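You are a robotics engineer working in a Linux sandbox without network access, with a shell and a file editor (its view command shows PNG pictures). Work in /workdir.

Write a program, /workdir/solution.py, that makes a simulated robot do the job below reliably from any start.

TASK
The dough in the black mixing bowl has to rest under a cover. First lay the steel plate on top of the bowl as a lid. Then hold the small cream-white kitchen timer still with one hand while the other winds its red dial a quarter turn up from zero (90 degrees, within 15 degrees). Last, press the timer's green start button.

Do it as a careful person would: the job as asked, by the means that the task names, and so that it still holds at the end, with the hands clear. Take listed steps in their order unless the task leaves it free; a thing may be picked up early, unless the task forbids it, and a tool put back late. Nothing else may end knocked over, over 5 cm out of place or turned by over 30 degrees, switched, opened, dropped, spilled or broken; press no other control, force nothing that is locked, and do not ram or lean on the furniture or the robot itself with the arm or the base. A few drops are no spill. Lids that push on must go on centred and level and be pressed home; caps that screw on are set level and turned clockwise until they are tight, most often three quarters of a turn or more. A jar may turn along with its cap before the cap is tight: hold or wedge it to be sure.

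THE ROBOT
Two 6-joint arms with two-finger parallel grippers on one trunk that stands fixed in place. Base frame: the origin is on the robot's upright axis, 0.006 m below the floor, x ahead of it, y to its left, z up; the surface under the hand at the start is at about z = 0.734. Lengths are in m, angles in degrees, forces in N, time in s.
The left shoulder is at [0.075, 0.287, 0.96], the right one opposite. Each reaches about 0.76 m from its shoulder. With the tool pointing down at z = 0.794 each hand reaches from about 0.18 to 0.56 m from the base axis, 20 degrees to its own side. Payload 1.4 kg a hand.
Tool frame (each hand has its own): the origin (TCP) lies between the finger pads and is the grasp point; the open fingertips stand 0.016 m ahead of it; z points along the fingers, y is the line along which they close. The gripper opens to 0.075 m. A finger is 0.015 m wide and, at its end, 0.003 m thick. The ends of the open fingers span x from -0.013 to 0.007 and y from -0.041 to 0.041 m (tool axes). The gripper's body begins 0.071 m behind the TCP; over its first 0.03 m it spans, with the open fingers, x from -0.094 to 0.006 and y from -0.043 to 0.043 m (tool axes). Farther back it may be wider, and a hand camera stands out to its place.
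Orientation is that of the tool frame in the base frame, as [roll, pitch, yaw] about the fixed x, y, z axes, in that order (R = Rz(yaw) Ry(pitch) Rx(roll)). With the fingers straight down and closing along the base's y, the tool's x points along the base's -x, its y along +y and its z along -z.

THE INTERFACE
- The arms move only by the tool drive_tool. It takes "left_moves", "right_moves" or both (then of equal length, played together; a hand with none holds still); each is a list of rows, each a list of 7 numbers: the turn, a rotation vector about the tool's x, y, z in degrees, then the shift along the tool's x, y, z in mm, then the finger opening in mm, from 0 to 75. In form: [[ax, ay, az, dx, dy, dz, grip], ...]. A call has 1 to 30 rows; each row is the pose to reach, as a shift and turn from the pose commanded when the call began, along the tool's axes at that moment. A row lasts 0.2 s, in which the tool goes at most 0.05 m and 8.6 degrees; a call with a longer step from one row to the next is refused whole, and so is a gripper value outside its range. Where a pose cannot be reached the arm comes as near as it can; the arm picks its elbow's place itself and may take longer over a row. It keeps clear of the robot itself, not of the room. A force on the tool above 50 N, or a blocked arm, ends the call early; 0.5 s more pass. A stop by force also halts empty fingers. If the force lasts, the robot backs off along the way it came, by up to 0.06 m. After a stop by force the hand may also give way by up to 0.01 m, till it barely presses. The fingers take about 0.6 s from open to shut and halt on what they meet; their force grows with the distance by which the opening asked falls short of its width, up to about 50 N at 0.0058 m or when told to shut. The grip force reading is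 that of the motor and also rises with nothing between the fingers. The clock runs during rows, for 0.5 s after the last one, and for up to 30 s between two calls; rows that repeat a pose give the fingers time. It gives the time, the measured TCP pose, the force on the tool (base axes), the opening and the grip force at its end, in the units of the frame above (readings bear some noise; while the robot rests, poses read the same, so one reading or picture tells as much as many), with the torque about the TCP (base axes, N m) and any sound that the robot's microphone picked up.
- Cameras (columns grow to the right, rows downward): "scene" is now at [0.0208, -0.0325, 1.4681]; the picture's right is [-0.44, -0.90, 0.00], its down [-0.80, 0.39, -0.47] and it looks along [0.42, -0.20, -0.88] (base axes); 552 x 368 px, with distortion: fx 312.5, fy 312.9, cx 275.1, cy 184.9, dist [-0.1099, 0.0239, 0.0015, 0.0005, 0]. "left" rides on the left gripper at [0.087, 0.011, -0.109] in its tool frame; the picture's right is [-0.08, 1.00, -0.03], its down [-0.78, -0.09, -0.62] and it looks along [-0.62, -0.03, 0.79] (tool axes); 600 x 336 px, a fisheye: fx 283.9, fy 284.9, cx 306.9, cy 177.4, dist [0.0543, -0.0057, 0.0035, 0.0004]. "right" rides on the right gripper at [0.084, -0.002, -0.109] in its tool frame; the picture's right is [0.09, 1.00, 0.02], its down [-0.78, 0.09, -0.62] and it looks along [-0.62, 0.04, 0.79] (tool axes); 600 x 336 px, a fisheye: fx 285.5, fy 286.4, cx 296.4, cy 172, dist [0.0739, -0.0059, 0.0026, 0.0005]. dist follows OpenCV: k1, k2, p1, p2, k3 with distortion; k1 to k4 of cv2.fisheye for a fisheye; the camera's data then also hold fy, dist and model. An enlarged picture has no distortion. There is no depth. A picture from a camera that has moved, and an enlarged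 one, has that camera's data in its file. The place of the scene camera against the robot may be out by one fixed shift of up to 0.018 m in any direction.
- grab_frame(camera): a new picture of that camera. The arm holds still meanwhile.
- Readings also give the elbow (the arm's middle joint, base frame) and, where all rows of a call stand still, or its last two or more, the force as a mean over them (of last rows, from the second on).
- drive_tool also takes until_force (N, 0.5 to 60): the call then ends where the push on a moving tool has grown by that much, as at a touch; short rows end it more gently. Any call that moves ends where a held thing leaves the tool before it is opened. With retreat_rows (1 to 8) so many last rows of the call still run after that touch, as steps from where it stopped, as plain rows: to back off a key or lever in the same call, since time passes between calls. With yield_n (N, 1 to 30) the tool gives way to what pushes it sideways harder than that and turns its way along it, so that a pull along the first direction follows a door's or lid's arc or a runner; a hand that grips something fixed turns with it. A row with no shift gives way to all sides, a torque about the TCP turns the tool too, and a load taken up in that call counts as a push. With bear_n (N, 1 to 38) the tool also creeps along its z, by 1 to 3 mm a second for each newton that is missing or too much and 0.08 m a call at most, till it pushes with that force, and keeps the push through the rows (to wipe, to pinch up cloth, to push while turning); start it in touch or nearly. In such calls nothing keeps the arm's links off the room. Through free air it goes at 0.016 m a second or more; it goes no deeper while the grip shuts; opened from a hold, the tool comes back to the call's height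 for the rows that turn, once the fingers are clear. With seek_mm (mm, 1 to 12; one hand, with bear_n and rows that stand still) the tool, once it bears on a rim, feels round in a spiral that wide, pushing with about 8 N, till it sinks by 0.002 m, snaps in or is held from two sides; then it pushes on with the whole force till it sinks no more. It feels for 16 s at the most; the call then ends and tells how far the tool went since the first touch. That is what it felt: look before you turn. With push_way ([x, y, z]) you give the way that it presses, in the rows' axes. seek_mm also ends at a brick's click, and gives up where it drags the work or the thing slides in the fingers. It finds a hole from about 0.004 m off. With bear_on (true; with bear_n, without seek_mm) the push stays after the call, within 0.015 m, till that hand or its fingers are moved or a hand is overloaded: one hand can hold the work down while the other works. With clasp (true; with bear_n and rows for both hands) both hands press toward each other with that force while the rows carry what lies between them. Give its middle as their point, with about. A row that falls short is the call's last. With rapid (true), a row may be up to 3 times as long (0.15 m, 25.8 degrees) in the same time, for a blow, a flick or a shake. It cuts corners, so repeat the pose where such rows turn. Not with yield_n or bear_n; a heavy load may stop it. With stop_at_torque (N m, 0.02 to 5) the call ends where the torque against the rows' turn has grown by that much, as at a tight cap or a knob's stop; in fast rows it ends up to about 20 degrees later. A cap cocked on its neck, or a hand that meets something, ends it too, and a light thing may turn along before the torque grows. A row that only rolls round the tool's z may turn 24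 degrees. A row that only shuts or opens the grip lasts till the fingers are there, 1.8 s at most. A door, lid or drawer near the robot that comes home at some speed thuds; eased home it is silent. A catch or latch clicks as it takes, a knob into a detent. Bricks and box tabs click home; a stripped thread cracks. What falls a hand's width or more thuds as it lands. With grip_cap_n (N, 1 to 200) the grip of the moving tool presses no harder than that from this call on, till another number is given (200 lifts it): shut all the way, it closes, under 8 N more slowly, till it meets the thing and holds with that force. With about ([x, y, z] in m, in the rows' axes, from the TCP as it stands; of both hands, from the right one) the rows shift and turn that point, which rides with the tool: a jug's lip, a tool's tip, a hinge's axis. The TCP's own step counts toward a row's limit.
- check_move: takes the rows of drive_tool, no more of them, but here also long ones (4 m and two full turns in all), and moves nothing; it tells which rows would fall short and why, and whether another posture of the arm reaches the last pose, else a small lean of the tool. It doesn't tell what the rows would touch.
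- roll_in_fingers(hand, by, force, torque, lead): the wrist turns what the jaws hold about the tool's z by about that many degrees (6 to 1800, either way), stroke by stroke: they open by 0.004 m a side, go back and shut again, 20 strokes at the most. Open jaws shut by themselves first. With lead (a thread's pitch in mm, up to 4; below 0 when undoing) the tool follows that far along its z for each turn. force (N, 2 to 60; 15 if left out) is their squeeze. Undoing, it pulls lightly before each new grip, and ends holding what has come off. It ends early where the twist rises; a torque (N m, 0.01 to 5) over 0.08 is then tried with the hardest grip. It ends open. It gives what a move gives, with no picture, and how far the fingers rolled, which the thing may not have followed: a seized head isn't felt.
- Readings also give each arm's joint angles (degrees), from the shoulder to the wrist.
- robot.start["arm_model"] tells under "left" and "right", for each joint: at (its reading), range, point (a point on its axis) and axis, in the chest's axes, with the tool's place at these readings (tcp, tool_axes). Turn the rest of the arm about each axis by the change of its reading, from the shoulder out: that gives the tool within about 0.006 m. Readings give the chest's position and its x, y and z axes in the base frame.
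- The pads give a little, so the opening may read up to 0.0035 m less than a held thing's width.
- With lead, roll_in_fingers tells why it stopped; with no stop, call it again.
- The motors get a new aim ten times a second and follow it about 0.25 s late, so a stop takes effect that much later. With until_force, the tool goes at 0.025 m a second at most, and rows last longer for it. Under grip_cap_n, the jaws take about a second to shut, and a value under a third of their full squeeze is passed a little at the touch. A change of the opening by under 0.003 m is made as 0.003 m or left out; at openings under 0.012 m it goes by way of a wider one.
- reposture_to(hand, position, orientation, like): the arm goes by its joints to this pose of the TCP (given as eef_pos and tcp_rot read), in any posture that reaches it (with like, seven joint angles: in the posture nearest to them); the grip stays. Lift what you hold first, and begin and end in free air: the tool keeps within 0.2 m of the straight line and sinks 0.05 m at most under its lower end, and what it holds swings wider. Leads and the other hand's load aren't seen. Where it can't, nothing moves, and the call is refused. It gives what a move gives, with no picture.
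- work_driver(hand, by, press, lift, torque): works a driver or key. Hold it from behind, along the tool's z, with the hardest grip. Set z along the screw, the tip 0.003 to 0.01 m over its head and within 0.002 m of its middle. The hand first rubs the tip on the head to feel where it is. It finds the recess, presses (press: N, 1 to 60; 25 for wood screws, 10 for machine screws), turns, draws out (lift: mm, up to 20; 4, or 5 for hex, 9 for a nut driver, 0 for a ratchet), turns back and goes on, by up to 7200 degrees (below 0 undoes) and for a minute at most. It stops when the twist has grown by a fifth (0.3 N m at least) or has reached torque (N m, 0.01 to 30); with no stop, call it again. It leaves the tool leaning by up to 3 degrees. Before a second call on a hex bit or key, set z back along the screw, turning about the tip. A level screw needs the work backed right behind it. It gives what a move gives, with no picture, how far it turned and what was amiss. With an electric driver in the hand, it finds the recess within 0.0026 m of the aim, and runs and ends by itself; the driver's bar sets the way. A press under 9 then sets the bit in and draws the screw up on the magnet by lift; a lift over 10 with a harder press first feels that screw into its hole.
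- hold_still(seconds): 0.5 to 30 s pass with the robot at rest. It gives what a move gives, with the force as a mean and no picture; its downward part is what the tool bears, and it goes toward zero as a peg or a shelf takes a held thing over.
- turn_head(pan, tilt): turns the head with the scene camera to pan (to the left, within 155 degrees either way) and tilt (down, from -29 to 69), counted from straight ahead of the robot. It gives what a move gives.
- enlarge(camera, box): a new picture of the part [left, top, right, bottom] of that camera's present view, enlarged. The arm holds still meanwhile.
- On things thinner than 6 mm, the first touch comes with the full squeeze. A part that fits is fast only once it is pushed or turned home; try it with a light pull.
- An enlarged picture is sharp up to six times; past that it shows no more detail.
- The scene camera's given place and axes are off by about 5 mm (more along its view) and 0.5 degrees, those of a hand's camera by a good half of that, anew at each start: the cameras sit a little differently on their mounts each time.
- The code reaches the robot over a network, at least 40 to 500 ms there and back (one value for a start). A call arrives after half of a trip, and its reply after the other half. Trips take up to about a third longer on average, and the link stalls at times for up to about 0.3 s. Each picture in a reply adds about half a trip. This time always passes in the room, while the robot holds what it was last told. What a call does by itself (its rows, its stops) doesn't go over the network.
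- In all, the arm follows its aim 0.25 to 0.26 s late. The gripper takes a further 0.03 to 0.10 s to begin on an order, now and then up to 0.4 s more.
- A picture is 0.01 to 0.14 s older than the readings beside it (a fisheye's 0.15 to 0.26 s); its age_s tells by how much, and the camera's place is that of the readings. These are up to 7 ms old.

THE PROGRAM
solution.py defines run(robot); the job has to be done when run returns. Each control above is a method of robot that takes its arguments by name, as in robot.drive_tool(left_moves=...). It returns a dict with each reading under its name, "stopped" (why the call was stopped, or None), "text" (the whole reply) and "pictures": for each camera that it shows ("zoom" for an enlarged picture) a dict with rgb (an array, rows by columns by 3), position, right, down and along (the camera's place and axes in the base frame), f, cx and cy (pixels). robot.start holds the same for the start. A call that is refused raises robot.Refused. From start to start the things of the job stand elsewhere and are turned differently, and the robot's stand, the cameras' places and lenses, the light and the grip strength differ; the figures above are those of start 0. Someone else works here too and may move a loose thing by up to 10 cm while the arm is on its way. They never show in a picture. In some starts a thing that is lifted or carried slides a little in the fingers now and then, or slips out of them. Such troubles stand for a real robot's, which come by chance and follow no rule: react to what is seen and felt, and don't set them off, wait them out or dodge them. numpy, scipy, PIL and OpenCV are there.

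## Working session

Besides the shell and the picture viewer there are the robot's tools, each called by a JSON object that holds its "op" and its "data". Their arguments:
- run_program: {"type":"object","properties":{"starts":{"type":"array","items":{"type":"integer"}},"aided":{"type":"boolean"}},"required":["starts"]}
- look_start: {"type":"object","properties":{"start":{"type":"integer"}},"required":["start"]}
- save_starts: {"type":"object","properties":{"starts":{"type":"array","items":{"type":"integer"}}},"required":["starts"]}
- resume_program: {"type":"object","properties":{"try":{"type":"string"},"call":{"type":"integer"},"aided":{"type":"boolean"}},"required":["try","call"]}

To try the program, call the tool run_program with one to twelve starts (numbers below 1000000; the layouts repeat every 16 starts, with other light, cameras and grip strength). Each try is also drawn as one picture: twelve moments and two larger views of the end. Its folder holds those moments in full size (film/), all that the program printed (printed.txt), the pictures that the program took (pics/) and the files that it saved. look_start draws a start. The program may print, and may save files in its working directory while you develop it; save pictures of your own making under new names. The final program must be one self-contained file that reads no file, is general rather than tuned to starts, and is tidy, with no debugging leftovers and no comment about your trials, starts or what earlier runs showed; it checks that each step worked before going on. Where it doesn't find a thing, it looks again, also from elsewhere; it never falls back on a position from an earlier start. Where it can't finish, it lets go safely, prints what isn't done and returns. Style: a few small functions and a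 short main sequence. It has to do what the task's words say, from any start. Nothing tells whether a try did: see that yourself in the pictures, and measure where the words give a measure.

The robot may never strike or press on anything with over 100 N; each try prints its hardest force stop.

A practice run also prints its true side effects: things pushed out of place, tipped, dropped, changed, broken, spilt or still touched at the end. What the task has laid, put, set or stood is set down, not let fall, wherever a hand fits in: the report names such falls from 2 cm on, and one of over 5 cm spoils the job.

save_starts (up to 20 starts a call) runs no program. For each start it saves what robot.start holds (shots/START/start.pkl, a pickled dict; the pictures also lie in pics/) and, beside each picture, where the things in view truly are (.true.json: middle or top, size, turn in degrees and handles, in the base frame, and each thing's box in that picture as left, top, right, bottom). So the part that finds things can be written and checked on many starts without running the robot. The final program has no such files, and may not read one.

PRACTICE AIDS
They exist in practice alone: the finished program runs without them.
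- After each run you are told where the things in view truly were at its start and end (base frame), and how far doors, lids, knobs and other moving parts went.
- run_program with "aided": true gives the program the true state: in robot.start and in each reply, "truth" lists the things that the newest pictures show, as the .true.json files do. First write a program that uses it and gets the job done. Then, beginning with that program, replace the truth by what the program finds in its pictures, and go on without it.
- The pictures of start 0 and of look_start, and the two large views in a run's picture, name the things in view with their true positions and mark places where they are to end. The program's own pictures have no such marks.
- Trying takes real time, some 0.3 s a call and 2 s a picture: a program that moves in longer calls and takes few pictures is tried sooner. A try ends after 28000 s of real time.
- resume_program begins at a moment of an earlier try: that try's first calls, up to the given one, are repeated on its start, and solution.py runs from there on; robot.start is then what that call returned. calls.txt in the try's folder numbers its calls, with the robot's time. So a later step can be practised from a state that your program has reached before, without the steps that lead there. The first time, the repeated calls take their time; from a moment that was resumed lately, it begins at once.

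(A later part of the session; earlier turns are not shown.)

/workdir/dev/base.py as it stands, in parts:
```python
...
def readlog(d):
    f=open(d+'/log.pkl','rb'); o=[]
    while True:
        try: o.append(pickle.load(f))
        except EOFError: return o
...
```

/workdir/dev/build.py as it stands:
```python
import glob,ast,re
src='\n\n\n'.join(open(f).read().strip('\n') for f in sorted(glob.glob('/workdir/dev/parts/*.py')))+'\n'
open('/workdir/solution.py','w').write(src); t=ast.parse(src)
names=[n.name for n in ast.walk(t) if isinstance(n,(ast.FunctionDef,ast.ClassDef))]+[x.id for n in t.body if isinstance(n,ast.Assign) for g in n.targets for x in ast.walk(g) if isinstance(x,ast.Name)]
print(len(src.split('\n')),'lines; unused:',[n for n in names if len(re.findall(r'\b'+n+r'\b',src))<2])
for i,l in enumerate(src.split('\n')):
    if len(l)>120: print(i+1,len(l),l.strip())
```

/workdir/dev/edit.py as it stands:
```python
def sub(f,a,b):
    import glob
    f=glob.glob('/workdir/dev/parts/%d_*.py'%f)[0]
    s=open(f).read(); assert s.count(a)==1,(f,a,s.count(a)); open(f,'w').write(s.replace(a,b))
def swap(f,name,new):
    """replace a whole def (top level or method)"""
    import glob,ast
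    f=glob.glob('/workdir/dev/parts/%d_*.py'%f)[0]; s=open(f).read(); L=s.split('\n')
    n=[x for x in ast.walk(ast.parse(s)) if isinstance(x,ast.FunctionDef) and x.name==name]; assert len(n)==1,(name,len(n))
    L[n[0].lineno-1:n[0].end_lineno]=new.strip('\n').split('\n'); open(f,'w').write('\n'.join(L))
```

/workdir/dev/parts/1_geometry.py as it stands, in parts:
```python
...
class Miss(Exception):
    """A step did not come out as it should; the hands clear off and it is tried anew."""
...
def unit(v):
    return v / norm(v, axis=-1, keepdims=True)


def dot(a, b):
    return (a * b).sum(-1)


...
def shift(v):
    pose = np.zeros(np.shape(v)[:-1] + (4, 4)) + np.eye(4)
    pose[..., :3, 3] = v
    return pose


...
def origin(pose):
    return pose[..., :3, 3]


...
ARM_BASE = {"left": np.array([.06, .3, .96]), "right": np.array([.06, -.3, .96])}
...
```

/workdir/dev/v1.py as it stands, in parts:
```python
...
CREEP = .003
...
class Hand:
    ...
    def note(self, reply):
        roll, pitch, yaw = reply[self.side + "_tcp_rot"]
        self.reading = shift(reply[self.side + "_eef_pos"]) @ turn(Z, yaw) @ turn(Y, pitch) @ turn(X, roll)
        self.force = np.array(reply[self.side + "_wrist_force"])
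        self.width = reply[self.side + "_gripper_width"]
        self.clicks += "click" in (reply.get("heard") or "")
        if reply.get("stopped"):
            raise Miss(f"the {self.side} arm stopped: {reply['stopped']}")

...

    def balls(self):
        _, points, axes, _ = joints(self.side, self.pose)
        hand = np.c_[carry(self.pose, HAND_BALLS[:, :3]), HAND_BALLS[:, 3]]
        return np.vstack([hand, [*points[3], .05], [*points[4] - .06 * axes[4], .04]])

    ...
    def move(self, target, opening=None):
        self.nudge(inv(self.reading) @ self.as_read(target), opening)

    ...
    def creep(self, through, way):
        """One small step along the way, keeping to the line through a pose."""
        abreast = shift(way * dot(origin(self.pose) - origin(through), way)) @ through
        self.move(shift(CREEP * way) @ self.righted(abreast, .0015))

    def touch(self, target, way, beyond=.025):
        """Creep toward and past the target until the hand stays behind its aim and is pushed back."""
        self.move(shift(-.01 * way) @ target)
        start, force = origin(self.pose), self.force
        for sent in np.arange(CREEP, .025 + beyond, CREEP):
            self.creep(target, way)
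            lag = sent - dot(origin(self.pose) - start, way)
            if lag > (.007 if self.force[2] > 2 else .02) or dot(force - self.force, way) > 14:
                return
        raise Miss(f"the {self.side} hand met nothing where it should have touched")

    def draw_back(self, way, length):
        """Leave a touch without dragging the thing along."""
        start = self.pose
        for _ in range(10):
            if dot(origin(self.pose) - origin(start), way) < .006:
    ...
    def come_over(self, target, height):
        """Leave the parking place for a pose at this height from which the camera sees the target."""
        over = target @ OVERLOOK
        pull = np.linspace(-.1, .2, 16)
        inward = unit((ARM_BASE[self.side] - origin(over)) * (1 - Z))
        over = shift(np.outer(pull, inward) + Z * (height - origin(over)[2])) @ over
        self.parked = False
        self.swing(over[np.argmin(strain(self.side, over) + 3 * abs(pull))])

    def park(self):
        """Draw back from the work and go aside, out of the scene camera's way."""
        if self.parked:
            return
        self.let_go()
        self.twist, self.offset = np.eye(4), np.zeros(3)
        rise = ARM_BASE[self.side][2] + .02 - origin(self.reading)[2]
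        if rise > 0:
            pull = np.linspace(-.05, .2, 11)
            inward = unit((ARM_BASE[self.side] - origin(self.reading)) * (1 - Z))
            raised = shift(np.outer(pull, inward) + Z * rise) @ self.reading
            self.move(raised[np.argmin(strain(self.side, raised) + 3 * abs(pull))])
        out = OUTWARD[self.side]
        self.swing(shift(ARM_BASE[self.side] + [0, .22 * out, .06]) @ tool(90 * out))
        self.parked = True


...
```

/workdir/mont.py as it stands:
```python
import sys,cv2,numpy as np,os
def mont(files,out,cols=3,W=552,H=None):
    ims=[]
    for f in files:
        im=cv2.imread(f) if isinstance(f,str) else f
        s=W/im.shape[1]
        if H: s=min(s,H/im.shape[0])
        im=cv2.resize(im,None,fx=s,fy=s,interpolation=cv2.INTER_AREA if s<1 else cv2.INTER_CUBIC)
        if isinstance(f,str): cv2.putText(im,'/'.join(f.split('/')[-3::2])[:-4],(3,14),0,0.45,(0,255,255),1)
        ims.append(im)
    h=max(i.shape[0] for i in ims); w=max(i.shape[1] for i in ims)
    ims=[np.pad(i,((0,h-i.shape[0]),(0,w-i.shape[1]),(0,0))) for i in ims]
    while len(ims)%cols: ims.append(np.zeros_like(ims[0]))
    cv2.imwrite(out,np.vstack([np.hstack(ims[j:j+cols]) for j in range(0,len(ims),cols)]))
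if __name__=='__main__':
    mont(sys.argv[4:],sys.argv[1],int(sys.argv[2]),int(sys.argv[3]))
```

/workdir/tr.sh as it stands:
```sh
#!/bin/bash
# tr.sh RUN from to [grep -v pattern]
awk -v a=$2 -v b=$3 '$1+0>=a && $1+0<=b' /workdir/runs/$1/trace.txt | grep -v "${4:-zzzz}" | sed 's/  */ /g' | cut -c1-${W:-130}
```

```bash
cd /workdir/dev && python3 - <<'E'
from edit import *
sub(3,'''        self.clicks += "click" in (reply.get("heard") or "")
''','''        self.clicks += "click" in (reply.get("heard") or "")
        self.fell_short = any(key.startswith(self.side + " hand out of reach") for key in reply)
''')
sub(3,'''    def balls(self):
''','''    def inward(self, pose):
        return unit((ARM_BASE[self.side] - origin(pose)) * (1 - Z))

    def balls(self):
''')
sub(3,'''            self.creep(target, way)
            lag =''','''            self.creep(target, way)
            if self.fell_short:  # The end of the arm's reach is no touch: go on along a nearer line.
                target, start = shift(.004 * self.inward(self.pose)) @ self.pose, origin(self.pose) - sent * way
            lag =''')
sub(3,'''        inward = unit((ARM_BASE[self.side] - origin(over)) * (1 - Z))
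        over = shift(np.outer(pull, inward) +''','''        over = shift(np.outer(pull, self.inward(over)) +''')
sub(3,'''            inward = unit((ARM_BASE[self.side] - origin(self.reading)) * (1 - Z))
            raised = shift(np.outer(pull, inward) +''','''            raised = shift(np.outer(pull, self.inward(self.reading)) +''')
E
cd .. && python3 dev/build.py && cat > solution.py <<'E'
import sys,traceback; sys.path.insert(0,'/workdir/dev')
import tracer
def run(robot):
    G,robot=tracer.start(robot)
    scene,hands=G['Scene'](robot),{s:G['Hand'](robot,s) for s in('left','right')}
    f=G['Scene'].bowl_in_place; once=[]
    def wrong(s):
        if not once:
            once.append(1)
            for h in hands.values():
                if not h.parked: h.offset=h.offset+.05*h.inward(h.pose)
        return f(s)
    G['Scene'].bowl_in_place=wrong
    print(G['achieve'](scene,hands,G['cover_bowl'],G['bowl_covered']))
E
```

```text
1024 lines; unused: ['run']
```

{"op": "run_program", "data": {"starts": [70414,70410], "aided": true}}

```text
start 70414: the program ran to its end; ended at 241 s after 176 calls; force stops 0; side effects: none; picture: runs/042_start70414/film.png
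truly, at the start (base frame, m): steel plate middle [0.428, -0.187, 0.818], turned 106.0 degrees; mixing bowl middle [0.789, 0.064, 0.859], turned -94.0 degrees; kitchen timer middle [0.488, 0.122, 0.817], turned 48.0 degrees; timer dial middle [0.49, 0.098, 0.836], turned to 0.0 degrees (shut 0.0, open 180.0); timer start button middle [0.52, 0.129, 0.831], slid to -0.0 (shut 0.0, open 0.002); bamboo mat strip middle [0.584, -0.29, 0.81], turned to -0.1 degrees (shut -10.0, open 270.0); bamboo mat strip middle [0.584, -0.29, 0.807], turned to -0.0 degrees (shut -100.0, open 100.0); bamboo mat strip middle [0.626, -0.285, 0.81], turned to 0.2 degrees (shut -100.0, open 100.0)
truly, at the end (base frame, m): steel plate middle [0.786, 0.064, 0.919], turned 160.0 degrees; mixing bowl middle [0.789, 0.065, 0.859], turned -93.0 degrees; kitchen timer middle [0.488, 0.122, 0.817], turned 48.0 degrees; timer dial middle [0.49, 0.098, 0.836], turned to 0.0 degrees (shut 0.0, open 180.0); timer start button middle [0.52, 0.129, 0.831], slid to -0.0 (shut 0.0, open 0.002)
truly, parts that move: timer dial turns from 0 (shut) to 180 (open) degrees: 0 at the start, 0 to 0 on the way, 0 at the end; timer start button slides from 0 (shut) to 2 (open) mm: -0 at the start, -0 to -0 on the way, -0 at the end; bamboo mat strip turns from -10 (shut) to 270 (open) degrees: -0.1 at the start, -0.1 to -0.1 on the way, -0.1 at the end; bamboo mat strip turns from -100 (shut) to 100 (open) degrees: -0 at the start, -0 to -0 on the way, -0 at the end; bamboo mat strip turns from -100 (shut) to 100 (open) degrees: 0.2 at the start, 0.2 to 0.2 on the way, 0.2 at the end; bamboo mat strip turns from -100 (shut) to 100 (open) degrees: -0 at the start, -0 to -0 on the way, -0 at the end; bamboo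 mat strip turns from -100 (shut) to 100 (open) degrees: -0 at the start, -0 to -0 on the way, -0 at the end; bamboo mat strip turns from -100 (shut) to 100 (open) degrees: 0 at the start, 0 to 0 on the way, 0 at the end
the left hand met nothing where it should have touched
True

start 70410: the program ran to its end; ended at 127 s after 102 calls; force stops 0; side effects: none; picture: runs/042_start70410/film.png
truly, at the start (base frame, m): steel plate middle [0.515, 0.282, 0.797], turned -37.0 degrees; mixing bowl middle [0.677, 0.593, 0.837], turned -50.0 degrees; kitchen timer middle [0.304, 0.548, 0.797], turned 110.0 degrees; timer dial middle [0.325, 0.54, 0.818], turned to 0.0 degrees (shut 0.0, open 180.0); timer start button middle [0.313, 0.577, 0.812], slid to -0.0 (shut 0.0, open 0.002)
truly, at the end (base frame, m): steel plate middle [0.68, 0.589, 0.896], turned -23.0 degrees; mixing bowl middle [0.677, 0.593, 0.837], turned -50.0 degrees; kitchen timer middle [0.304, 0.548, 0.797], turned 110.0 degrees; timer dial middle [0.325, 0.54, 0.818], turned to 0.0 degrees (shut 0.0, open 180.0)
truly, parts that move: timer dial turns from 0 (shut) to 180 (open) degrees: 0 at the start, 0 to 0 on the way, 0 at the end; timer start button slides from 0 (shut) to 2 (open) mm: -0 at the start, -0 to -0 on the way, -0 at the end; bamboo mat strip turns from -100 (shut) to 100 (open) degrees: -0 at the start, -0 to -0 on the way, -0 at the end; bamboo mat strip turns from -10 (shut) to 270 (open) degrees: -0.2 at the start, -0.2 to -0.2 on the way, -0.2 at the end; bamboo mat strip turns from -100 (shut) to 100 (open) degrees: -0 at the start, -0 to -0 on the way, -0 at the end; bamboo mat strip turns from -100 (shut) to 100 (open) degrees: 0.2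 at the start, 0.2 to 0.3 on the way, 0.2 at the end; bamboo mat strip turns from -10 (shut) to 270 (open) degrees: -0.1 at the start, -0.1 to -0.1 on the way, -0.1 at the end; bamboo mat strip turns from -100 (shut) to 100 (open) degrees: -0 at the start, -0 to -0 on the way, -0 at the end
the plate is not where it was
True
```

```bash
cd /workdir && python3 dev/build.py; echo; for d in runs/042*; do echo $d; grep "hand out\|touched\|plate-seat\| lay \|!!\|==" $d/trace.txt | sed 's/  */ /g; s/{.*the arm/ the arm/' | cut -c1-100 | head -36; done
```

```text
1024 lines; unused: ['run']

runs/042_start70410
9 == bowl_covered False
16 !! take_plate Miss the plate is not where it was
27 == bowl_covered False
44 touched [ 5.5 0.2 -3.7]
47 == take_plate 
50 plate-seat [-154.5 -228.9 -50. ] tilt 1.2
53 lay 0.33 az 16 slope 0
56 plate-seat [-12.4 -9.5 41. ] tilt 1.1
57 lay 1.18 az 28 slope 1
70 touched [ 3. 2.1 -2.1]
71 plate-seat [49.3 33.9 2. ] tilt 2.2
72 lay 0.28 az 16 slope 0
89 touched [ 1.4 0.8 -0.4]
90 plate-seat [ 3.9 -3.5 2. ] tilt 2.1
90 == seat_plate None
102 == bowl_covered True
runs/042_start70414
8 == bowl_covered False
22 touched [4.4 3.3 9.5]
25 == take_plate 
29 plate-seat [-375.9 -257.5 -51.8] tilt 0.6
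32 lay 3.08 az 12 slope 8
36 plate-seat [-13.7 -8.4 59.2] tilt 7.1
37 lay 9.45 az 16 slope 8
38 reach l [ 656.1 53.1 1004.6] F [ 1.6 -0.6 -1.1] w 6.2  the arm is stretched; short by 0.014 m and
39 reach l [656.2 52.1 993.9] F [-5.1 1. -2.4] w 6.2  the arm is stretched; short by 0.022 m and 1.0
40 reach l [657.1 50.9 993.5] F [-1.6 0.9 -2.1] w 6.2  the arm is stretched; short by 0.02 m and 1.0
41 touch l [658.3 49.8 991.2] F [-2.4 1.3 -0.2] w 6.2  the arm is stretched; short by 0.021 m and 1.
42 touch l [658.3 49.8 991.3] F [-2.7 0.9 -1.1] w 6.2  the arm is stretched; short by 0.017 m and 1.
62 !! touch Miss the left hand met nothing where it should have touched
62 !! seat_plate Miss the left hand met nothing where it should have touched
81 touched [ 2.1 -2.2 0.9]
94 == bowl_covered False
106 touched [3.3 1.9 9. ]
109 == take_plate 
113 plate-seat [-361.5 -264. -72.9] tilt 10.0
116 lay 1.03 az 8 slope 0
120 plate-seat [-19.3 -4.9 45.1] tilt 3.0
121 lay 0.80 az 4 slope 0
134 touched [ 2.4 -1. 0.7]
135 plate-seat [9.6 1.8 2. ] tilt 7.1
136 lay 1.19 az 8 slope 0
149 touched [ 0.6 -2.6 -8. ]
150 plate-seat [ 12. -10.9 2. ] tilt 5.1
151 lay 1.15 az 8 slope 0
165 touched [ 0.7 -1.1 -8.8]
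166 plate-seat [-6.4 -1.8 2. ] tilt 3.3
166 == seat_plate None
176 == bowl_covered True
```

```bash
cd /workdir && W=70 ./tr.sh 042_start70414 42 62 | cut -d' ' -f1,4-; python3 - <<'E'
import sys,numpy as np
sys.path.insert(0,'/workdir/dev')
from base import readlog
for n,name,kw,r in readlog('/workdir/runs/042_start70414'):
    if n in (28,36,41,46,51,56,59,62):
        t={x['name']:x for x in r.get('truth',[])}
        print(n,t.get('steel plate',{}).get('centre'))
E
```

```text
42 [658.3 49.8 991.3] F [-2.7 0.9 -1.1] w 6.2 {'left hand out 
43 [655.2 51.9 963.5] F [14.3 -3.7 -3.4] w 6.2 
44 [656.1 49.8 968.8] F [16.4 -4.4 -0.9] w 6.2 
45 [655. 49.8 962. ] F [11.6 -2.5 -1.5] w 6.2 
46 [655. 50.1 960.8] F [ 3.5 -1.1 -2.3] w 6.2 
47 [655.9 49.4 960.6] F [ 8.4 -1.8 -0.4] w 6.2 
48 [655.1 50. 955.1] F [13. -5. -0.7] w 6.2 
49 [655.1 50.2 953.2] F [ 8.6 -2. -1.1] w 6.2 
50 [655.3 50.1 951.3] F [ 8.1 -2.6 -1.9] w 6.2 
51 [654.4 50.2 946.4] F [10.5 -2.8 -3. ] w 6.2 
52 [654.9 49.9 946.6] F [ 8. -2.1 -1.6] w 6.2 
53 [655.2 50.2 944.9] F [14.4 -4.4 -1.8] w 6.2 
54 [655.2 49.8 944.3] F [ 0.1 -0.1 -1.8] w 6.2 
55 [656.2 49.9 945.6] F [ 2.7 -1.6 -1.8] w 6.2 
56 [656.3 50.9 942.7] F [ 3.7 -1.7 -1.2] w 6.2 
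57 [656.8 51.1 940.3] F [ 4.8 -1. -1.3] w 6.2 
58 [657. 51.5 940. ] F [ 3.5 -1.4 -1.1] w 6.2 
59 [656.3 51.6 940.4] F [ 6.4 -2.6 -0.7] w 6.2 
60 [656.4 51.4 939.8] F [ 7.3 -1.6 -0.7] w 6.2 
61 [656.9 50.6 938.2] F [-8.7 2.4 -1. ] w 6.2 
62 [657.4 51.8 938.6] F [-3.3 0.5 -1.7] w 6.2 
62 Miss the left hand met nothing where it should have touche
62 Miss the left hand met nothing where it should have t
28 [0.433, -0.185, 0.866]
36 [0.792, 0.058, 0.967]
41 [0.809, 0.057, 0.98]
46 [0.8, 0.061, 0.949]
51 [0.799, 0.061, 0.935]
56 [0.801, 0.062, 0.934]
59 [0.801, 0.063, 0.931]
62 [0.802, 0.064, 0.931]
```

```bash
cd /workdir/dev && python3 - <<'E'
from edit import *
swap(3,'touch','''
    def touch(self, target, way, beyond=.025):
        """Creep toward and past the target until the hand stays behind its aim and is pushed back."""
        self.move(shift(-.01 * way) @ target)
        lag, force = 0, self.force
        for _ in range(int((.025 + beyond) / CREEP)):
            before = origin(self.pose)
            self.creep(target, way)
            lag = max(-.008, lag + CREEP - dot(origin(self.pose) - before, way))
            if self.fell_short:  # The end of the arm's reach is no touch: go on along a nearer line.
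                target, lag = shift(.004 * self.inward(self.pose)) @ self.pose, 0
            elif lag > (.007 if self.force[2] > 2 else .02) or dot(force - self.force, way) > 14:
                return
        raise Miss(f"the {self.side} hand met nothing where it should have touched")
''')
import glob,re,numpy as np
lows=[]
for f in glob.glob('/workdir/runs/0[13][0689]*/trace.txt'):
    z=[]
    for l in open(f):
        m=re.match(r'\d+\s+touch \w \[\s*\S+\s+\S+\s+([\d.]+)',l)
        if m: z.append(float(m[1]))
        elif z: lows.append((3*np.arange(len(z))-(z[0]-np.array(z))).min()); z=[]
print(len(lows),np.sort(lows)[:10].round(1))
E
cd .. && python3 dev/build.py && cp solution.py dev/final_043.py
```

```text
198 [-11.  -10.6  -8.7  -8.3  -5.3  -4.8  -4.8  -4.6  -4.   -4. ]
1025 lines; unused: ['run']
```

{"op": "run_program", "data": {"starts": [96000,96001,96002,96003,96005,96007,96009,96010,96012,96013,96014,96030]}}

```text
start 96000: the program ran to its end; ended at 324 s after 244 calls; force stops 0; side effects: none; picture: runs/043_start96000/film.png
truly, at the start (base frame, m): steel plate middle [0.43, -0.235, 0.746], turned -153.0 degrees; mixing bowl middle [0.69, -0.083, 0.783], turned -95.0 degrees; kitchen timer middle [0.546, 0.033, 0.745], turned -10.0 degrees; timer dial middle [0.529, 0.019, 0.765], turned to 0.0 degrees (shut 0.0, open 180.0); timer start button middle [0.566, 0.012, 0.759], slid to -0.0 (shut 0.0, open 0.002); bamboo mat strip middle [0.574, -0.381, 0.738], turned to -0.1 degrees (shut -10.0, open 270.0); bamboo mat strip middle [0.574, -0.381, 0.735], turned to -0.0 degrees (shut -100.0, open 100.0); small wooden spoon middle [0.625, -0.347, 0.745], turned -26.0 degrees; onion dough middle [0.689, -0.075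, 0.767]; bamboo mat strip middle [0.61, -0.395, 0.738], turned to 0.2 degrees (shut -100.0, open 100.0); bamboo mat strip middle [0.648, -0.409, 0.738], turned to -0.1 degrees (shut -100.0, open 100.0); bamboo mat strip middle [0.713, -0.037, 0.735], turned to -0.0 degrees (shut -100.0, open 100.0); bamboo mat strip middle [0.696, 0.0, 0.735], turned to 0.0 degrees (shut -100.0, open 100.0); bamboo mat strip middle [0.716, -0.036, 0.738], turned to 0.2 degrees (shut -100.0, open 100.0); bamboo mat strip middle [0.699, 0.002, 0.738], turned to -0.2 degrees (shut -10.0, open 270.0); bamboo mat middle [0.731, -0.077, 0.735], turned -95.0 degrees
truly, at the end (base frame, m): steel plate middle [0.693, -0.079, 0.838], turned -174.0 degrees; mixing bowl middle [0.688, -0.083, 0.783], turned -96.0 degrees; kitchen timer middle [0.546, 0.033, 0.745], turned -10.0 degrees; timer dial middle [0.529, 0.02, 0.765], turned to 90.0 degrees (shut 0.0, open 180.0); timer start button middle [0.565, 0.012, 0.759], slid to -0.0 (shut 0.0, open 0.002)
truly, parts that move: timer dial turns from 0 (shut) to 180 (open) degrees: 0 at the start, 0 to 90.5 on the way, 90 at the end; timer start button slides from 0 (shut) to 2 (open) mm: -0 at the start, -0 to 1 on the way, -0 at the end; bamboo mat strip turns from -10 (shut) to 270 (open) degrees: -0.1 at the start, -0.1 to -0.1 on the way, -0.1 at the end; bamboo mat strip turns from -100 (shut) to 100 (open) degrees: -0 at the start, -0 to -0 on the way, -0 at the end; bamboo mat strip turns from -100 (shut) to 100 (open) degrees: 0.2 at the start, 0.2 to 0.2 on the way, 0.2 at the end; bamboo mat strip turns from -100 (shut) to 100 (open) degrees: -0.1 at the start, -0.1 to -0.1 on the way, -0.1 at the end; bamboo mat strip turns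 from -100 (shut) to 100 (open) degrees: -0 at the start, -0 to -0 on the way, -0 at the end; bamboo mat strip turns from -100 (shut) to 100 (open) degrees: 0 at the start, 0 to 0 on the way, 0 at the end
Done.

start 96001: the program ran to its end; ended at 284 s after 257 calls; force stops 0; side effects: none; picture: runs/043_start96001/film.png
truly, at the start (base frame, m): steel plate middle [0.358, -0.128, 0.741], turned -82.0 degrees; mixing bowl middle [0.69, -0.018, 0.779], turned -90.0 degrees; kitchen timer middle [0.522, 0.144, 0.74], turned -6.0 degrees; timer dial middle [0.505, 0.128, 0.758], turned to 0.0 degrees (shut 0.0, open 180.0); timer start button middle [0.545, 0.122, 0.752], slid to -0.0 (shut 0.0, open 0.002); bamboo mat strip middle [0.53, -0.342, 0.733], turned to -0.1 degrees (shut -10.0, open 270.0); bamboo mat strip middle [0.53, -0.342, 0.731], turned to -0.0 degrees (shut -100.0, open 100.0); onion dough middle [0.689, -0.01, 0.763]; small wooden spoon middle [0.629, -0.265, 0.739], turned 33.0 degrees; bamboo mat strip middle [0.561, -0.365, 0.733], turned to 0.2 degrees (shut -100.0, open 100.0); bamboo mat strip middle [0.689, 0.067, 0.731], turned to 0.0 degrees (shut -100.0, open 100.0); bamboo mat strip middle [0.692, 0.068, 0.733], turned to -0.2 degrees (shut -10.0, open 270.0)
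truly, at the end (base frame, m): steel plate middle [0.694, -0.015, 0.835], turned -128.0 degrees; mixing bowl middle [0.69, -0.018, 0.779], turned -90.0 degrees; kitchen timer middle [0.523, 0.141, 0.74], turned -5.0 degrees; timer dial middle [0.505, 0.125, 0.758], turned to 90.0 degrees (shut 0.0, open 180.0); timer start button middle [0.546, 0.12, 0.752], slid to -0.0 (shut 0.0, open 0.002)
truly, parts that move: timer dial turns from 0 (shut) to 180 (open) degrees: 0 at the start, 0 to 90 on the way, 90 at the end; timer start button slides from 0 (shut) to 2 (open) mm: -0 at the start, -0 to 1.5 on the way, -0 at the end; bamboo mat strip turns from -10 (shut) to 270 (open) degrees: -0.1 at the start, -0.1 to -0.1 on the way, -0.1 at the end; bamboo mat strip turns from -100 (shut) to 100 (open) degrees: -0 at the start, -0 to -0 on the way, -0 at the end; bamboo mat strip turns from -100 (shut) to 100 (open) degrees: 0.2 at the start, 0.2 to 0.2 on the way, 0.2 at the end; bamboo mat strip turns from -100 (shut) to 100 (open) degrees: 0 at the start, 0 to 0 on the way, -0 at the end; bamboo mat strip turns from -10 (shut) to 270 (open) degrees: -0.2 at the start, -0.2 to -0.2 on the way, -0.2 at the end; bamboo mat strip turns from -100 (shut) to 100 (open) degrees: -0.1 at the start, -0.1 to -0.1 on the way, -0.1 at the end
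the timer is not where it was
Done.

start 96002: the program ran to its end; ended at 296 s after 247 calls; force stops 0; side effects: none; picture: runs/043_start96002/film.png
truly, at the start (base frame, m): steel plate middle [0.366, -0.223, 0.784], turned -97.0 degrees; mixing bowl middle [0.652, 0.068, 0.824], turned -85.0 degrees; kitchen timer middle [0.438, 0.047, 0.784], turned 65.0 degrees; timer dial middle [0.447, 0.027, 0.805], turned to 0.0 degrees (shut 0.0, open 180.0); timer start button middle [0.464, 0.061, 0.799], slid to -0.0 (shut 0.0, open 0.002); bamboo mat strip middle [0.579, -0.262, 0.776], turned to -0.1 degrees (shut -10.0, open 270.0); bamboo mat strip middle [0.579, -0.262, 0.774], turned to 0.0 degrees (shut -100.0, open 100.0); bamboo mat strip middle [0.619, -0.257, 0.776], turned to 0.1 degrees (shut -100.0, open 100.0); onion dough middle [0.65, 0.076, 0.807]; bamboo mat strip middle [0.662, -0.252, 0.776], turned to 0.0 degrees (shut -100.0, open 100.0); bamboo mat strip middle [0.644, 0.157, 0.774], turned to 0.0 degrees (shut -100.0, open 100.0); bamboo mat strip middle [0.647, 0.158, 0.776], turned to -0.1 degrees (shut -10.0, open 270.0)
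truly, at the end (base frame, m): steel plate middle [0.642, 0.066, 0.883], turned -77.0 degrees; mixing bowl middle [0.652, 0.068, 0.824], turned -85.0 degrees; kitchen timer middle [0.438, 0.045, 0.784], turned 65.0 degrees; timer dial middle [0.446, 0.025, 0.805], turned to 90.0 degrees (shut 0.0, open 180.0); timer start button middle [0.463, 0.059, 0.799], slid to -0.0 (shut 0.0, open 0.002)
truly, parts that move: timer dial turns from 0 (shut) to 180 (open) degrees: 0 at the start, 0 to 91.3 on the way, 90 at the end; timer start button slides from 0 (shut) to 2 (open) mm: -0 at the start, -0 to 2.1 on the way, -0 at the end; bamboo mat strip turns from -10 (shut) to 270 (open) degrees: -0.1 at the start, -0.1 to -0.1 on the way, -0.1 at the end; bamboo mat strip turns from -100 (shut) to 100 (open) degrees: 0 at the start, 0 to 0 on the way, 0 at the end; bamboo mat strip turns from -100 (shut) to 100 (open) degrees: 0.1 at the start, 0.1 to 0.1 on the way, 0.1 at the end; bamboo mat strip turns from -100 (shut) to 100 (open) degrees: 0 at the start, 0 to 0 on the way, 0 at the end; bamboo mat strip turns from -100 (shut) to 100 (open) degrees: 0 at the start, -0.1 to 0 on the way, 0 at the end; bamboo mat strip turns from -10 (shut) to 270 (open) degrees: -0.1 at the start, -0.3 to -0.1 on the way, -0.2 at the end
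the plate is not where it was
Done.

start 96003: the program ran to its end; ended at 325 s after 242 calls; force stops 0; side effects: none; picture: runs/043_start96003/film.png
truly, at the start (base frame, m): steel plate middle [0.4, -0.149, 0.827], turned 71.0 degrees; mixing bowl middle [0.746, 0.045, 0.869], turned -91.0 degrees; kitchen timer middle [0.41, 0.148, 0.826], turned 66.0 degrees; timer dial middle [0.42, 0.126, 0.845], turned to 0.0 degrees (shut 0.0, open 180.0); timer start button middle [0.438, 0.164, 0.839], slid to -0.0 (shut 0.0, open 0.002); bamboo mat strip middle [0.585, -0.293, 0.818], turned to -0.1 degrees (shut -10.0, open 270.0); bamboo mat strip middle [0.585, -0.293, 0.816], turned to 0.0 degrees (shut -100.0, open 100.0); bamboo mat strip middle [0.629, -0.293, 0.818], turned to 0.1 degrees (shut -100.0, open 100.0); bamboo mat strip middle [0.629, -0.293, 0.816], turned to -0.0 degrees (shut -100.0, open 100.0); bamboo mat strip middle [0.674, -0.293, 0.818], turned to 0.0 degrees (shut -100.0, open 100.0); bamboo mat middle [0.675, -0.293, 0.816], turned -90.0 degrees; small wooden spoon middle [0.709, -0.287, 0.826], turned 32.0 degrees; bamboo mat strip middle [0.72, -0.292, 0.818], turned to -0.0 degrees (shut -100.0, open 100.0); bamboo mat strip middle [0.764, -0.292, 0.818], turned to 0.0 degrees (shut -100.0, open 100.0); bamboo mat strip middle [0.748, 0.138, 0.816], turned to -0.0 degrees (shut -100.0, open 100.0); bamboo mat strip middle [0.75, 0.139, 0.818], turned to -0.2 degrees (shut -10.0, open 270.0)
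truly, at the end (base frame, m): steel plate middle [0.75, 0.047, 0.93], turned 122.0 degrees; mixing bowl middle [0.746, 0.045, 0.869], turned -91.0 degrees; kitchen timer middle [0.382, 0.062, 0.826], turned 71.0 degrees; timer dial middle [0.394, 0.04, 0.845], turned to 90.0 degrees (shut 0.0, open 180.0); timer start button middle [0.409, 0.079, 0.839], slid to -0.0 (shut 0.0, open 0.002)
truly, parts that move: timer dial turns from 0 (shut) to 180 (open) degrees: 0 at the start, 0 to 90 on the way, 90 at the end; timer start button slides from 0 (shut) to 2 (open) mm: -0 at the start, -0 to 2 on the way, -0 at the end; bamboo mat strip turns from -10 (shut) to 270 (open) degrees: -0.1 at the start, -0.1 to -0.1 on the way, -0.1 at the end; bamboo mat strip turns from -100 (shut) to 100 (open) degrees: 0 at the start, 0 to 0 on the way, 0 at the end; bamboo mat strip turns from -100 (shut) to 100 (open) degrees: 0.1 at the start, 0.1 to 0.1 on the way, 0.1 at the end; bamboo mat strip turns from -100 (shut) to 100 (open) degrees: -0 at the start, -0 to -0 on the way, -0 at the end; bamboo mat strip turns from -100 (shut) to 100 (open) degrees: 0 at the start, 0 to 0 on the way, 0 at the end; bamboo mat strip turns from -100 (shut) to 100 (open) degrees: -0 at the start, -0 to -0 on the way, -0 at the end
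the fingertips missed their spot on the timer
Done.

start 96005: the program ran to its end; ended at 244 s after 233 calls; force stops 0; side effects: none; picture: runs/043_start96005/film.png
truly, at the start (base frame, m): steel plate middle [0.395, -0.244, 0.743], turned 100.0 degrees; mixing bowl middle [0.676, -0.08, 0.781], turned -94.0 degrees; kitchen timer middle [0.358, 0.037, 0.742], turned -164.0 degrees; timer dial middle [0.368, 0.058, 0.761], turned to 0.0 degrees (shut 0.0, open 180.0); timer start button middle [0.329, 0.048, 0.756], slid to -0.0 (shut 0.0, open 0.002); bamboo mat strip middle [0.51, -0.39, 0.735], turned to -0.1 degrees (shut -10.0, open 270.0); bamboo mat strip middle [0.51, -0.39, 0.733], turned to 0.0 degrees (shut -100.0, open 100.0); bamboo mat strip middle [0.55, -0.401, 0.735], turned to 0.1 degrees (shut -100.0, open 100.0); small wooden spoon middle [0.588, -0.354, 0.742], turned -58.0 degrees
truly, at the end (base frame, m): steel plate middle [0.671, -0.082, 0.837], turned 54.0 degrees; mixing bowl middle [0.676, -0.08, 0.781], turned -94.0 degrees; kitchen timer middle [0.359, 0.037, 0.743], turned -164.0 degrees; timer dial middle [0.369, 0.059, 0.761], turned to 90.0 degrees (shut 0.0, open 180.0); timer start button middle [0.329, 0.048, 0.756], slid to -0.0 (shut 0.0, open 0.002)
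truly, parts that move: timer dial turns from 0 (shut) to 180 (open) degrees: 0 at the start, 0 to 92 on the way, 90 at the end; timer start button slides from 0 (shut) to 2 (open) mm: -0 at the start, -0 to 1.9 on the way, -0 at the end; bamboo mat strip turns from -10 (shut) to 270 (open) degrees: -0.1 at the start, -0.1 to -0.1 on the way, -0.1 at the end; bamboo mat strip turns from -100 (shut) to 100 (open) degrees: 0 at the start, 0 to 0 on the way, 0 at the end; bamboo mat strip turns from -100 (shut) to 100 (open) degrees: 0.1 at the start, 0.1 to 0.1 on the way, 0.1 at the end; bamboo mat strip turns from -100 (shut) to 100 (open) degrees: 0 at the start, 0 to 0 on the way, 0 at the end; bamboo mat strip turns from -100 (shut) to 100 (open) degrees: 0 at the start, 0 to 0 on the way, 0 at the end; bamboo mat strip turns from -100 (shut) to 100 (open) degrees: -0 at the start, -0 to -0 on the way, -0 at the end
the plate is not where it was
Done.

start 96007: the program ran to its end; ended at 234 s after 232 calls; force stops 0; side effects: none; picture: runs/043_start96007/film.png
truly, at the start (base frame, m): steel plate middle [0.383, -0.102, 0.726], turned -107.0 degrees; mixing bowl middle [0.694, -0.011, 0.763], turned -92.0 degrees; kitchen timer middle [0.447, 0.17, 0.726], turned 89.0 degrees; timer dial middle [0.462, 0.157, 0.744], turned to 0.0 degrees (shut 0.0, open 180.0); timer start button middle [0.463, 0.191, 0.739], slid to -0.0 (shut 0.0, open 0.002)
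truly, at the end (base frame, m): steel plate middle [0.689, -0.012, 0.816], turned -153.0 degrees; mixing bowl middle [0.693, -0.011, 0.762], turned -92.0 degrees; kitchen timer middle [0.449, 0.168, 0.726], turned 92.0 degrees; timer dial middle [0.464, 0.155, 0.744], turned to 87.4 degrees (shut 0.0, open 180.0); timer start button middle [0.464, 0.189, 0.739], slid to -0.0 (shut 0.0, open 0.002)
truly, parts that move: timer dial turns from 0 (shut) to 180 (open) degrees: 0 at the start, 0 to 87.4 on the way, 87.4 at the end; timer start button slides from 0 (shut) to 2 (open) mm: -0 at the start, -0 to 1.1 on the way, -0 at the end; bamboo mat strip turns from -10 (shut) to 270 (open) degrees: -0.1 at the start, -0.1 to -0.1 on the way, -0.1 at the end; bamboo mat strip turns from -100 (shut) to 100 (open) degrees: 0 at the start, 0 to 0 on the way, 0 at the end; bamboo mat strip turns from -100 (shut) to 100 (open) degrees: 0.1 at the start, 0.1 to 0.1 on the way, 0.1 at the end; bamboo mat strip turns from -100 (shut) to 100 (open) degrees: -0 at the start, -0 to -0 on the way, -0 at the end; bamboo mat strip turns from -100 (shut) to 100 (open) degrees: 0 at the start, 0 to 0 on the way, 0 at the end; bamboo mat strip turns from -100 (shut) to 100 (open) degrees: -0 at the start, -0 to -0 on the way, -0 at the end
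Done.

start 96009: the program ran to its end; ended at 362 s after 306 calls; force stops 0; side effects: none; picture: runs/043_start96009/film.png
truly, at the start (base frame, m): steel plate middle [0.494, 0.4, 0.797], turned -85.0 degrees; mixing bowl middle [0.559, 0.72, 0.837], turned -44.0 degrees; kitchen timer middle [0.296, 0.536, 0.796], turned -43.0 degrees; timer dial middle [0.272, 0.533, 0.816], turned to 0.0 degrees (shut 0.0, open 180.0); timer start button middle [0.301, 0.505, 0.81], slid to -0.0 (shut 0.0, open 0.002); onion dough middle [0.552, 0.724, 0.82]; bamboo mat strip middle [0.493, 0.782, 0.786], turned to 0.0 degrees (shut -100.0, open 100.0); bamboo mat strip middle [0.494, 0.785, 0.789], turned to -0.2 degrees (shut -10.0, open 270.0)
truly, at the end (base frame, m): steel plate middle [0.563, 0.723, 0.897], turned -49.0 degrees; mixing bowl middle [0.559, 0.72, 0.837], turned -44.0 degrees; kitchen timer middle [0.296, 0.531, 0.796], turned -43.0 degrees; timer dial middle [0.272, 0.529, 0.816], turned to 90.0 degrees (shut 0.0, open 180.0); timer start button middle [0.301, 0.5, 0.81], slid to -0.0 (shut 0.0, open 0.002)
truly, parts that move: timer dial turns from 0 (shut) to 180 (open) degrees: 0 at the start, 0 to 90.3 on the way, 90 at the end; timer start button slides from 0 (shut) to 2 (open) mm: -0 at the start, -0 to 1.5 on the way, -0 at the end; bamboo mat strip turns from -100 (shut) to 100 (open) degrees: 0 at the start, -0.1 to 0 on the way, -0 at the end; bamboo mat strip turns from -10 (shut) to 270 (open) degrees: -0.2 at the start, -0.2 to -0.2 on the way, -0.2 at the end; bamboo mat strip turns from -10 (shut) to 270 (open) degrees: -0.1 at the start, -0.1 to -0.1 on the way, -0.1 at the end; bamboo mat strip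 turns from -100 (shut) to 100 (open) degrees: -0 at the start, -0 to -0 on the way, -0 at the end; bamboo mat strip turns from -100 (shut) to 100 (open) degrees: -0 at the start, -0.1 to -0 on the way, -0 at the end; bamboo mat strip turns from -100 (shut) to 100 (open) degrees: 0.2 at the start, 0.2 to 0.3 on the way, 0.2 at the end
Done.

start 96010: the program ran to its end; ended at 402 s after 310 calls; force stops 0; side effects: none; picture: runs/043_start96010/film.png
truly, at the start (base frame, m): steel plate middle [0.515, 0.282, 0.797], turned -37.0 degrees; mixing bowl middle [0.677, 0.593, 0.837], turned -50.0 degrees; kitchen timer middle [0.304, 0.548, 0.797], turned 110.0 degrees; timer dial middle [0.325, 0.54, 0.818], turned to 0.0 degrees (shut 0.0, open 180.0); timer start button middle [0.313, 0.577, 0.812], slid to -0.0 (shut 0.0, open 0.002)
truly, at the end (base frame, m): steel plate middle [0.681, 0.594, 0.896], turned 7.0 degrees; mixing bowl middle [0.674, 0.593, 0.837], turned -49.0 degrees; kitchen timer middle [0.301, 0.561, 0.797], turned 110.0 degrees; timer dial middle [0.322, 0.552, 0.818], turned to 90.0 degrees (shut 0.0, open 180.0); timer start button middle [0.309, 0.589, 0.812], slid to -0.0 (shut 0.0, open 0.002)
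truly, parts that move: timer dial turns from 0 (shut) to 180 (open) degrees: 0 at the start, 0 to 91.3 on the way, 90 at the end; timer start button slides from 0 (shut) to 2 (open) mm: -0 at the start, -0 to 1.3 on the way, -0 at the end; bamboo mat strip turns from -100 (shut) to 100 (open) degrees: -0 at the start, -0.1 to -0 on the way, -0 at the end; bamboo mat strip turns from -10 (shut) to 270 (open) degrees: -0.2 at the start, -0.3 to -0.2 on the way, -0.2 at the end; bamboo mat strip turns from -100 (shut) to 100 (open) degrees: -0 at the start, -0 to -0 on the way, -0 at the end; bamboo mat strip turns from -100 (shut) to 100 (open) degrees: 0.2 at the start, 0.2 to 0.4 on the way, 0.2 at the end; bamboo mat strip turns from -10 (shut) to 270 (open) degrees: -0.1 at the start, -0.1 to -0.1 on the way, -0.1 at the end; bamboo mat strip turns from -100 (shut) to 100 (open) degrees: -0 at the start, -0 to -0 on the way, -0 at the end
Done.

start 96012: the program ran to its end; ended at 239 s after 233 calls; force stops 0; side effects: none; picture: runs/043_start96012/film.png
truly, at the start (base frame, m): steel plate middle [0.435, -0.256, 0.76], turned -158.0 degrees; mixing bowl middle [0.703, -0.048, 0.798], turned -96.0 degrees; kitchen timer middle [0.432, -0.058, 0.76], turned 131.0 degrees; timer dial middle [0.453, -0.058, 0.78], turned to 0.0 degrees (shut 0.0, open 180.0); timer start button middle [0.43, -0.029, 0.774], slid to -0.0 (shut 0.0, open 0.002); bamboo mat strip middle [0.553, -0.348, 0.752], turned to -0.1 degrees (shut -10.0, open 270.0); bamboo mat strip middle [0.553, -0.348, 0.75], turned to 0.0 degrees (shut -100.0, open 100.0); bamboo mat strip middle [0.591, -0.36, 0.752], turned to 0.1 degrees (shut -100.0, open 100.0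); bamboo mat strip middle [0.632, -0.373, 0.752], turned to 0.0 degrees (shut -100.0, open 100.0); small wooden spoon middle [0.681, -0.254, 0.759], turned -16.0 degrees; onion dough middle [0.702, -0.04, 0.781]; bamboo mat strip middle [0.672, -0.386, 0.752], turned to 0.0 degrees (shut -100.0, open 100.0)
truly, at the end (base frame, m): steel plate middle [0.702, -0.046, 0.854], turned 164.0 degrees; mixing bowl middle [0.703, -0.048, 0.798], turned -96.0 degrees; kitchen timer middle [0.431, -0.056, 0.76], turned 132.0 degrees; timer dial middle [0.453, -0.056, 0.78], turned to 90.0 degrees (shut 0.0, open 180.0); timer start button middle [0.429, -0.028, 0.774], slid to -0.0 (shut 0.0, open 0.002)
truly, parts that move: timer dial turns from 0 (shut) to 180 (open) degrees: 0 at the start, 0 to 90 on the way, 90 at the end; timer start button slides from 0 (shut) to 2 (open) mm: -0 at the start, -0 to 2.1 on the way, -0 at the end; bamboo mat strip turns from -10 (shut) to 270 (open) degrees: -0.1 at the start, -0.1 to -0.1 on the way, -0.1 at the end; bamboo mat strip turns from -100 (shut) to 100 (open) degrees: 0 at the start, 0 to 0 on the way, 0 at the end; bamboo mat strip turns from -100 (shut) to 100 (open) degrees: 0.1 at the start, 0.1 to 0.1 on the way, 0.1 at the end; bamboo mat strip turns from -100 (shut) to 100 (open) degrees: 0 at the start, 0 to 0 on the way, 0 at the end; bamboo mat strip turns from -100 (shut) to 100 (open) degrees: 0 at the start, 0 to 0 on the way, 0 at the end; bamboo mat strip turns from -100 (shut) to 100 (open) degrees: -0 at the start, -0 to -0 on the way, -0 at the end
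the plate has been moved
Done.

start 96013: the program ran to its end; ended at 268 s after 188 calls; force stops 0; side effects: none; picture: runs/043_start96013/film.png
truly, at the start (base frame, m): steel plate middle [0.4, -0.172, 0.734], turned 136.0 degrees; mixing bowl middle [0.667, 0.028, 0.771], turned -85.0 degrees; kitchen timer middle [0.356, 0.177, 0.734], turned 113.0 degrees; timer dial middle [0.377, 0.17, 0.753], turned to 0.0 degrees (shut 0.0, open 180.0); timer start button middle [0.363, 0.206, 0.748], slid to -0.0 (shut 0.0, open 0.002); bamboo mat strip middle [0.662, 0.112, 0.727], turned to -0.2 degrees (shut -10.0, open 270.0); bamboo mat strip middle [0.66, 0.11, 0.724], turned to 0.0 degrees (shut -100.0, open 100.0); bamboo mat strip middle [0.532, -0.376, 0.726], turned to -0.1 degrees (shut -10.0, open 270.0); bamboo mat strip middle [0.532, -0.376, 0.724], turned to -0.1 degrees (shut -100.0, open 100.0); onion dough middle [0.664, 0.036, 0.755]; bamboo mat strip middle [0.685, 0.078, 0.727], turned to 0.1 degrees (shut -100.0, open 100.0); bamboo mat strip middle [0.682, 0.076, 0.724], turned to -0.0 degrees (shut -100.0, open 100.0); bamboo mat strip middle [0.567, -0.36, 0.726], turned to 0.3 degrees (shut -100.0, open 100.0); bamboo mat strip middle [0.567, -0.36, 0.724], turned to 0.1 degrees (shut -100.0, open 100.0); bamboo mat strip middle [0.603, -0.344, 0.727], turned to -0.1 degrees (shut -100.0, open 100.0); bamboo mat middle [0.602, -0.344, 0.724], turned -66.0 degrees
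truly, at the end (base frame, m): steel plate middle [0.669, 0.027, 0.825], turned 171.0 degrees; mixing bowl middle [0.667, 0.028, 0.771], turned -85.0 degrees; kitchen timer middle [0.355, 0.177, 0.734], turned 113.0 degrees; timer dial middle [0.377, 0.17, 0.753], turned to 90.0 degrees (shut 0.0, open 180.0); timer start button middle [0.363, 0.206, 0.748], slid to -0.0 (shut 0.0, open 0.002)
truly, parts that move: timer dial turns from 0 (shut) to 180 (open) degrees: 0 at the start, 0 to 90 on the way, 90 at the end; timer start button slides from 0 (shut) to 2 (open) mm: -0 at the start, -0 to 2 on the way, -0 at the end; bamboo mat strip turns from -10 (shut) to 270 (open) degrees: -0.2 at the start, -0.2 to -0.2 on the way, -0.2 at the end; bamboo mat strip turns from -100 (shut) to 100 (open) degrees: 0 at the start, 0 to 0 on the way, 0 at the end; bamboo mat strip turns from -10 (shut) to 270 (open) degrees: -0.1 at the start, -0.1 to -0.1 on the way, -0.1 at the end; bamboo mat strip turns from -100 (shut) to 100 (open) degrees: -0.1 at the start, -0.1 to -0.1 on the way, -0.1 at the end; bamboo mat strip turns from -100 (shut) to 100 (open) degrees: 0.1 at the start, 0.1 to 0.2 on the way, 0.2 at the end; bamboo mat strip turns from -100 (shut) to 100 (open) degrees: -0 at the start, -0 to -0 on the way, -0 at the end
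Done.

start 96014: the program ran to its end; ended at 311 s after 250 calls; force stops 0; side effects: none; picture: runs/043_start96014/film.png
truly, at the start (base frame, m): steel plate middle [0.428, -0.187, 0.818], turned 106.0 degrees; mixing bowl middle [0.789, 0.064, 0.859], turned -94.0 degrees; kitchen timer middle [0.488, 0.122, 0.817], turned 48.0 degrees; timer dial middle [0.49, 0.098, 0.836], turned to 0.0 degrees (shut 0.0, open 180.0); timer start button middle [0.52, 0.129, 0.831], slid to -0.0 (shut 0.0, open 0.002); bamboo mat strip middle [0.584, -0.29, 0.81], turned to -0.1 degrees (shut -10.0, open 270.0); bamboo mat strip middle [0.584, -0.29, 0.807], turned to -0.0 degrees (shut -100.0, open 100.0); bamboo mat strip middle [0.626, -0.285, 0.81], turned to 0.2 degrees (shut -100.0, open 100.0); bamboo mat strip middle [0.671, -0.279, 0.81], turned to -0.0 degrees (shut -100.0, open 100.0); bamboo mat strip middle [0.715, -0.273, 0.81], turned to -0.0 degrees (shut -100.0, open 100.0); small wooden spoon middle [0.739, -0.248, 0.818], turned -69.0 degrees; bamboo mat strip middle [0.757, -0.267, 0.81], turned to 0.0 degrees (shut -100.0, open 100.0)
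truly, at the end (base frame, m): steel plate middle [0.791, 0.063, 0.919], turned 166.0 degrees; mixing bowl middle [0.789, 0.064, 0.859], turned -94.0 degrees; kitchen timer middle [0.49, 0.121, 0.817], turned 48.0 degrees; timer dial middle [0.493, 0.097, 0.836], turned to 90.1 degrees (shut 0.0, open 180.0); timer start button middle [0.522, 0.128, 0.831], slid to -0.0 (shut 0.0, open 0.002)
truly, parts that move: timer dial turns from 0 (shut) to 180 (open) degrees: 0 at the start, 0 to 90.3 on the way, 90.1 at the end; timer start button slides from 0 (shut) to 2 (open) mm: -0 at the start, -0 to 2 on the way, -0 at the end; bamboo mat strip turns from -10 (shut) to 270 (open) degrees: -0.1 at the start, -0.1 to -0.1 on the way, -0.1 at the end; bamboo mat strip turns from -100 (shut) to 100 (open) degrees: -0 at the start, -0 to -0 on the way, -0 at the end; bamboo mat strip turns from -100 (shut) to 100 (open) degrees: 0.2 at the start, 0.2 to 0.2 on the way, 0.2 at the end; bamboo mat strip turns from -100 (shut) to 100 (open) degrees: -0 at the start, -0 to -0 on the way, -0 at the end; bamboo mat strip turns from -100 (shut) to 100 (open) degrees: -0 at the start, -0 to -0 on the way, -0 at the end; bamboo mat strip turns from -100 (shut) to 100 (open) degrees: 0 at the start, 0 to 0 on the way, 0 at the end
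Done.

start 96030: the program ran to its end; ended at 292 s after 244 calls; force stops 0; side effects: none; picture: runs/043_start96030/film.png
truly, at the start (base frame, m): steel plate middle [0.428, -0.187, 0.818], turned 106.0 degrees; mixing bowl middle [0.789, 0.064, 0.859], turned -94.0 degrees; kitchen timer middle [0.488, 0.122, 0.817], turned 48.0 degrees; timer dial middle [0.49, 0.098, 0.836], turned to 0.0 degrees (shut 0.0, open 180.0); timer start button middle [0.52, 0.129, 0.831], slid to -0.0 (shut 0.0, open 0.002); bamboo mat strip middle [0.584, -0.29, 0.81], turned to -0.1 degrees (shut -10.0, open 270.0); bamboo mat strip middle [0.584, -0.29, 0.807], turned to -0.0 degrees (shut -100.0, open 100.0); bamboo mat strip middle [0.626, -0.285, 0.81], turned to 0.2 degrees (shut -100.0, open 100.0); bamboo mat strip middle [0.671, -0.279, 0.81], turned to -0.0 degrees (shut -100.0, open 100.0); bamboo mat strip middle [0.715, -0.273, 0.81], turned to -0.0 degrees (shut -100.0, open 100.0); small wooden spoon middle [0.739, -0.248, 0.818], turned -69.0 degrees; bamboo mat strip middle [0.757, -0.267, 0.81], turned to 0.0 degrees (shut -100.0, open 100.0)
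truly, at the end (base frame, m): steel plate middle [0.789, 0.066, 0.919], turned 164.0 degrees; mixing bowl middle [0.788, 0.064, 0.859], turned -94.0 degrees; kitchen timer middle [0.488, 0.121, 0.817], turned 48.0 degrees; timer dial middle [0.491, 0.097, 0.836], turned to 90.0 degrees (shut 0.0, open 180.0); timer start button middle [0.52, 0.128, 0.831], slid to -0.0 (shut 0.0, open 0.002)
truly, parts that move: timer dial turns from 0 (shut) to 180 (open) degrees: 0 at the start, 0 to 90.1 on the way, 90 at the end; timer start button slides from 0 (shut) to 2 (open) mm: -0 at the start, -0 to 2 on the way, -0 at the end; bamboo mat strip turns from -10 (shut) to 270 (open) degrees: -0.1 at the start, -0.1 to -0.1 on the way, -0.1 at the end; bamboo mat strip turns from -100 (shut) to 100 (open) degrees: -0 at the start, -0 to -0 on the way, -0 at the end; bamboo mat strip turns from -100 (shut) to 100 (open) degrees: 0.2 at the start, 0.2 to 0.2 on the way, 0.2 at the end; bamboo mat strip turns from -100 (shut) to 100 (open) degrees: -0 at the start, -0 to -0 on the way, -0 at the end; bamboo mat strip turns from -100 (shut) to 100 (open) degrees: -0 at the start, -0 to -0 on the way, -0 at the end; bamboo mat strip turns from -100 (shut) to 100 (open) degrees: 0 at the start, 0 to 0 on the way, 0 at the end
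Done.
```

```bash
cd /workdir && cmp solution.py dev/final_043.py && echo "final in place" && grep -c "open(\|pickle\|truth\|workdir" solution.py; python3 - <<'E'
from mont import mont
import glob
fs=[]
for d in sorted(glob.glob('runs/043_*')):
    z=sorted(glob.glob(d+'/pics/*zoom*.png')); fs+=z[-2:]+[sorted(glob.glob(d+'/film/*.png'))[-1]]
mont(fs,'pics/end043.png',6,220,146)
E
```

```text
final in place
0
```

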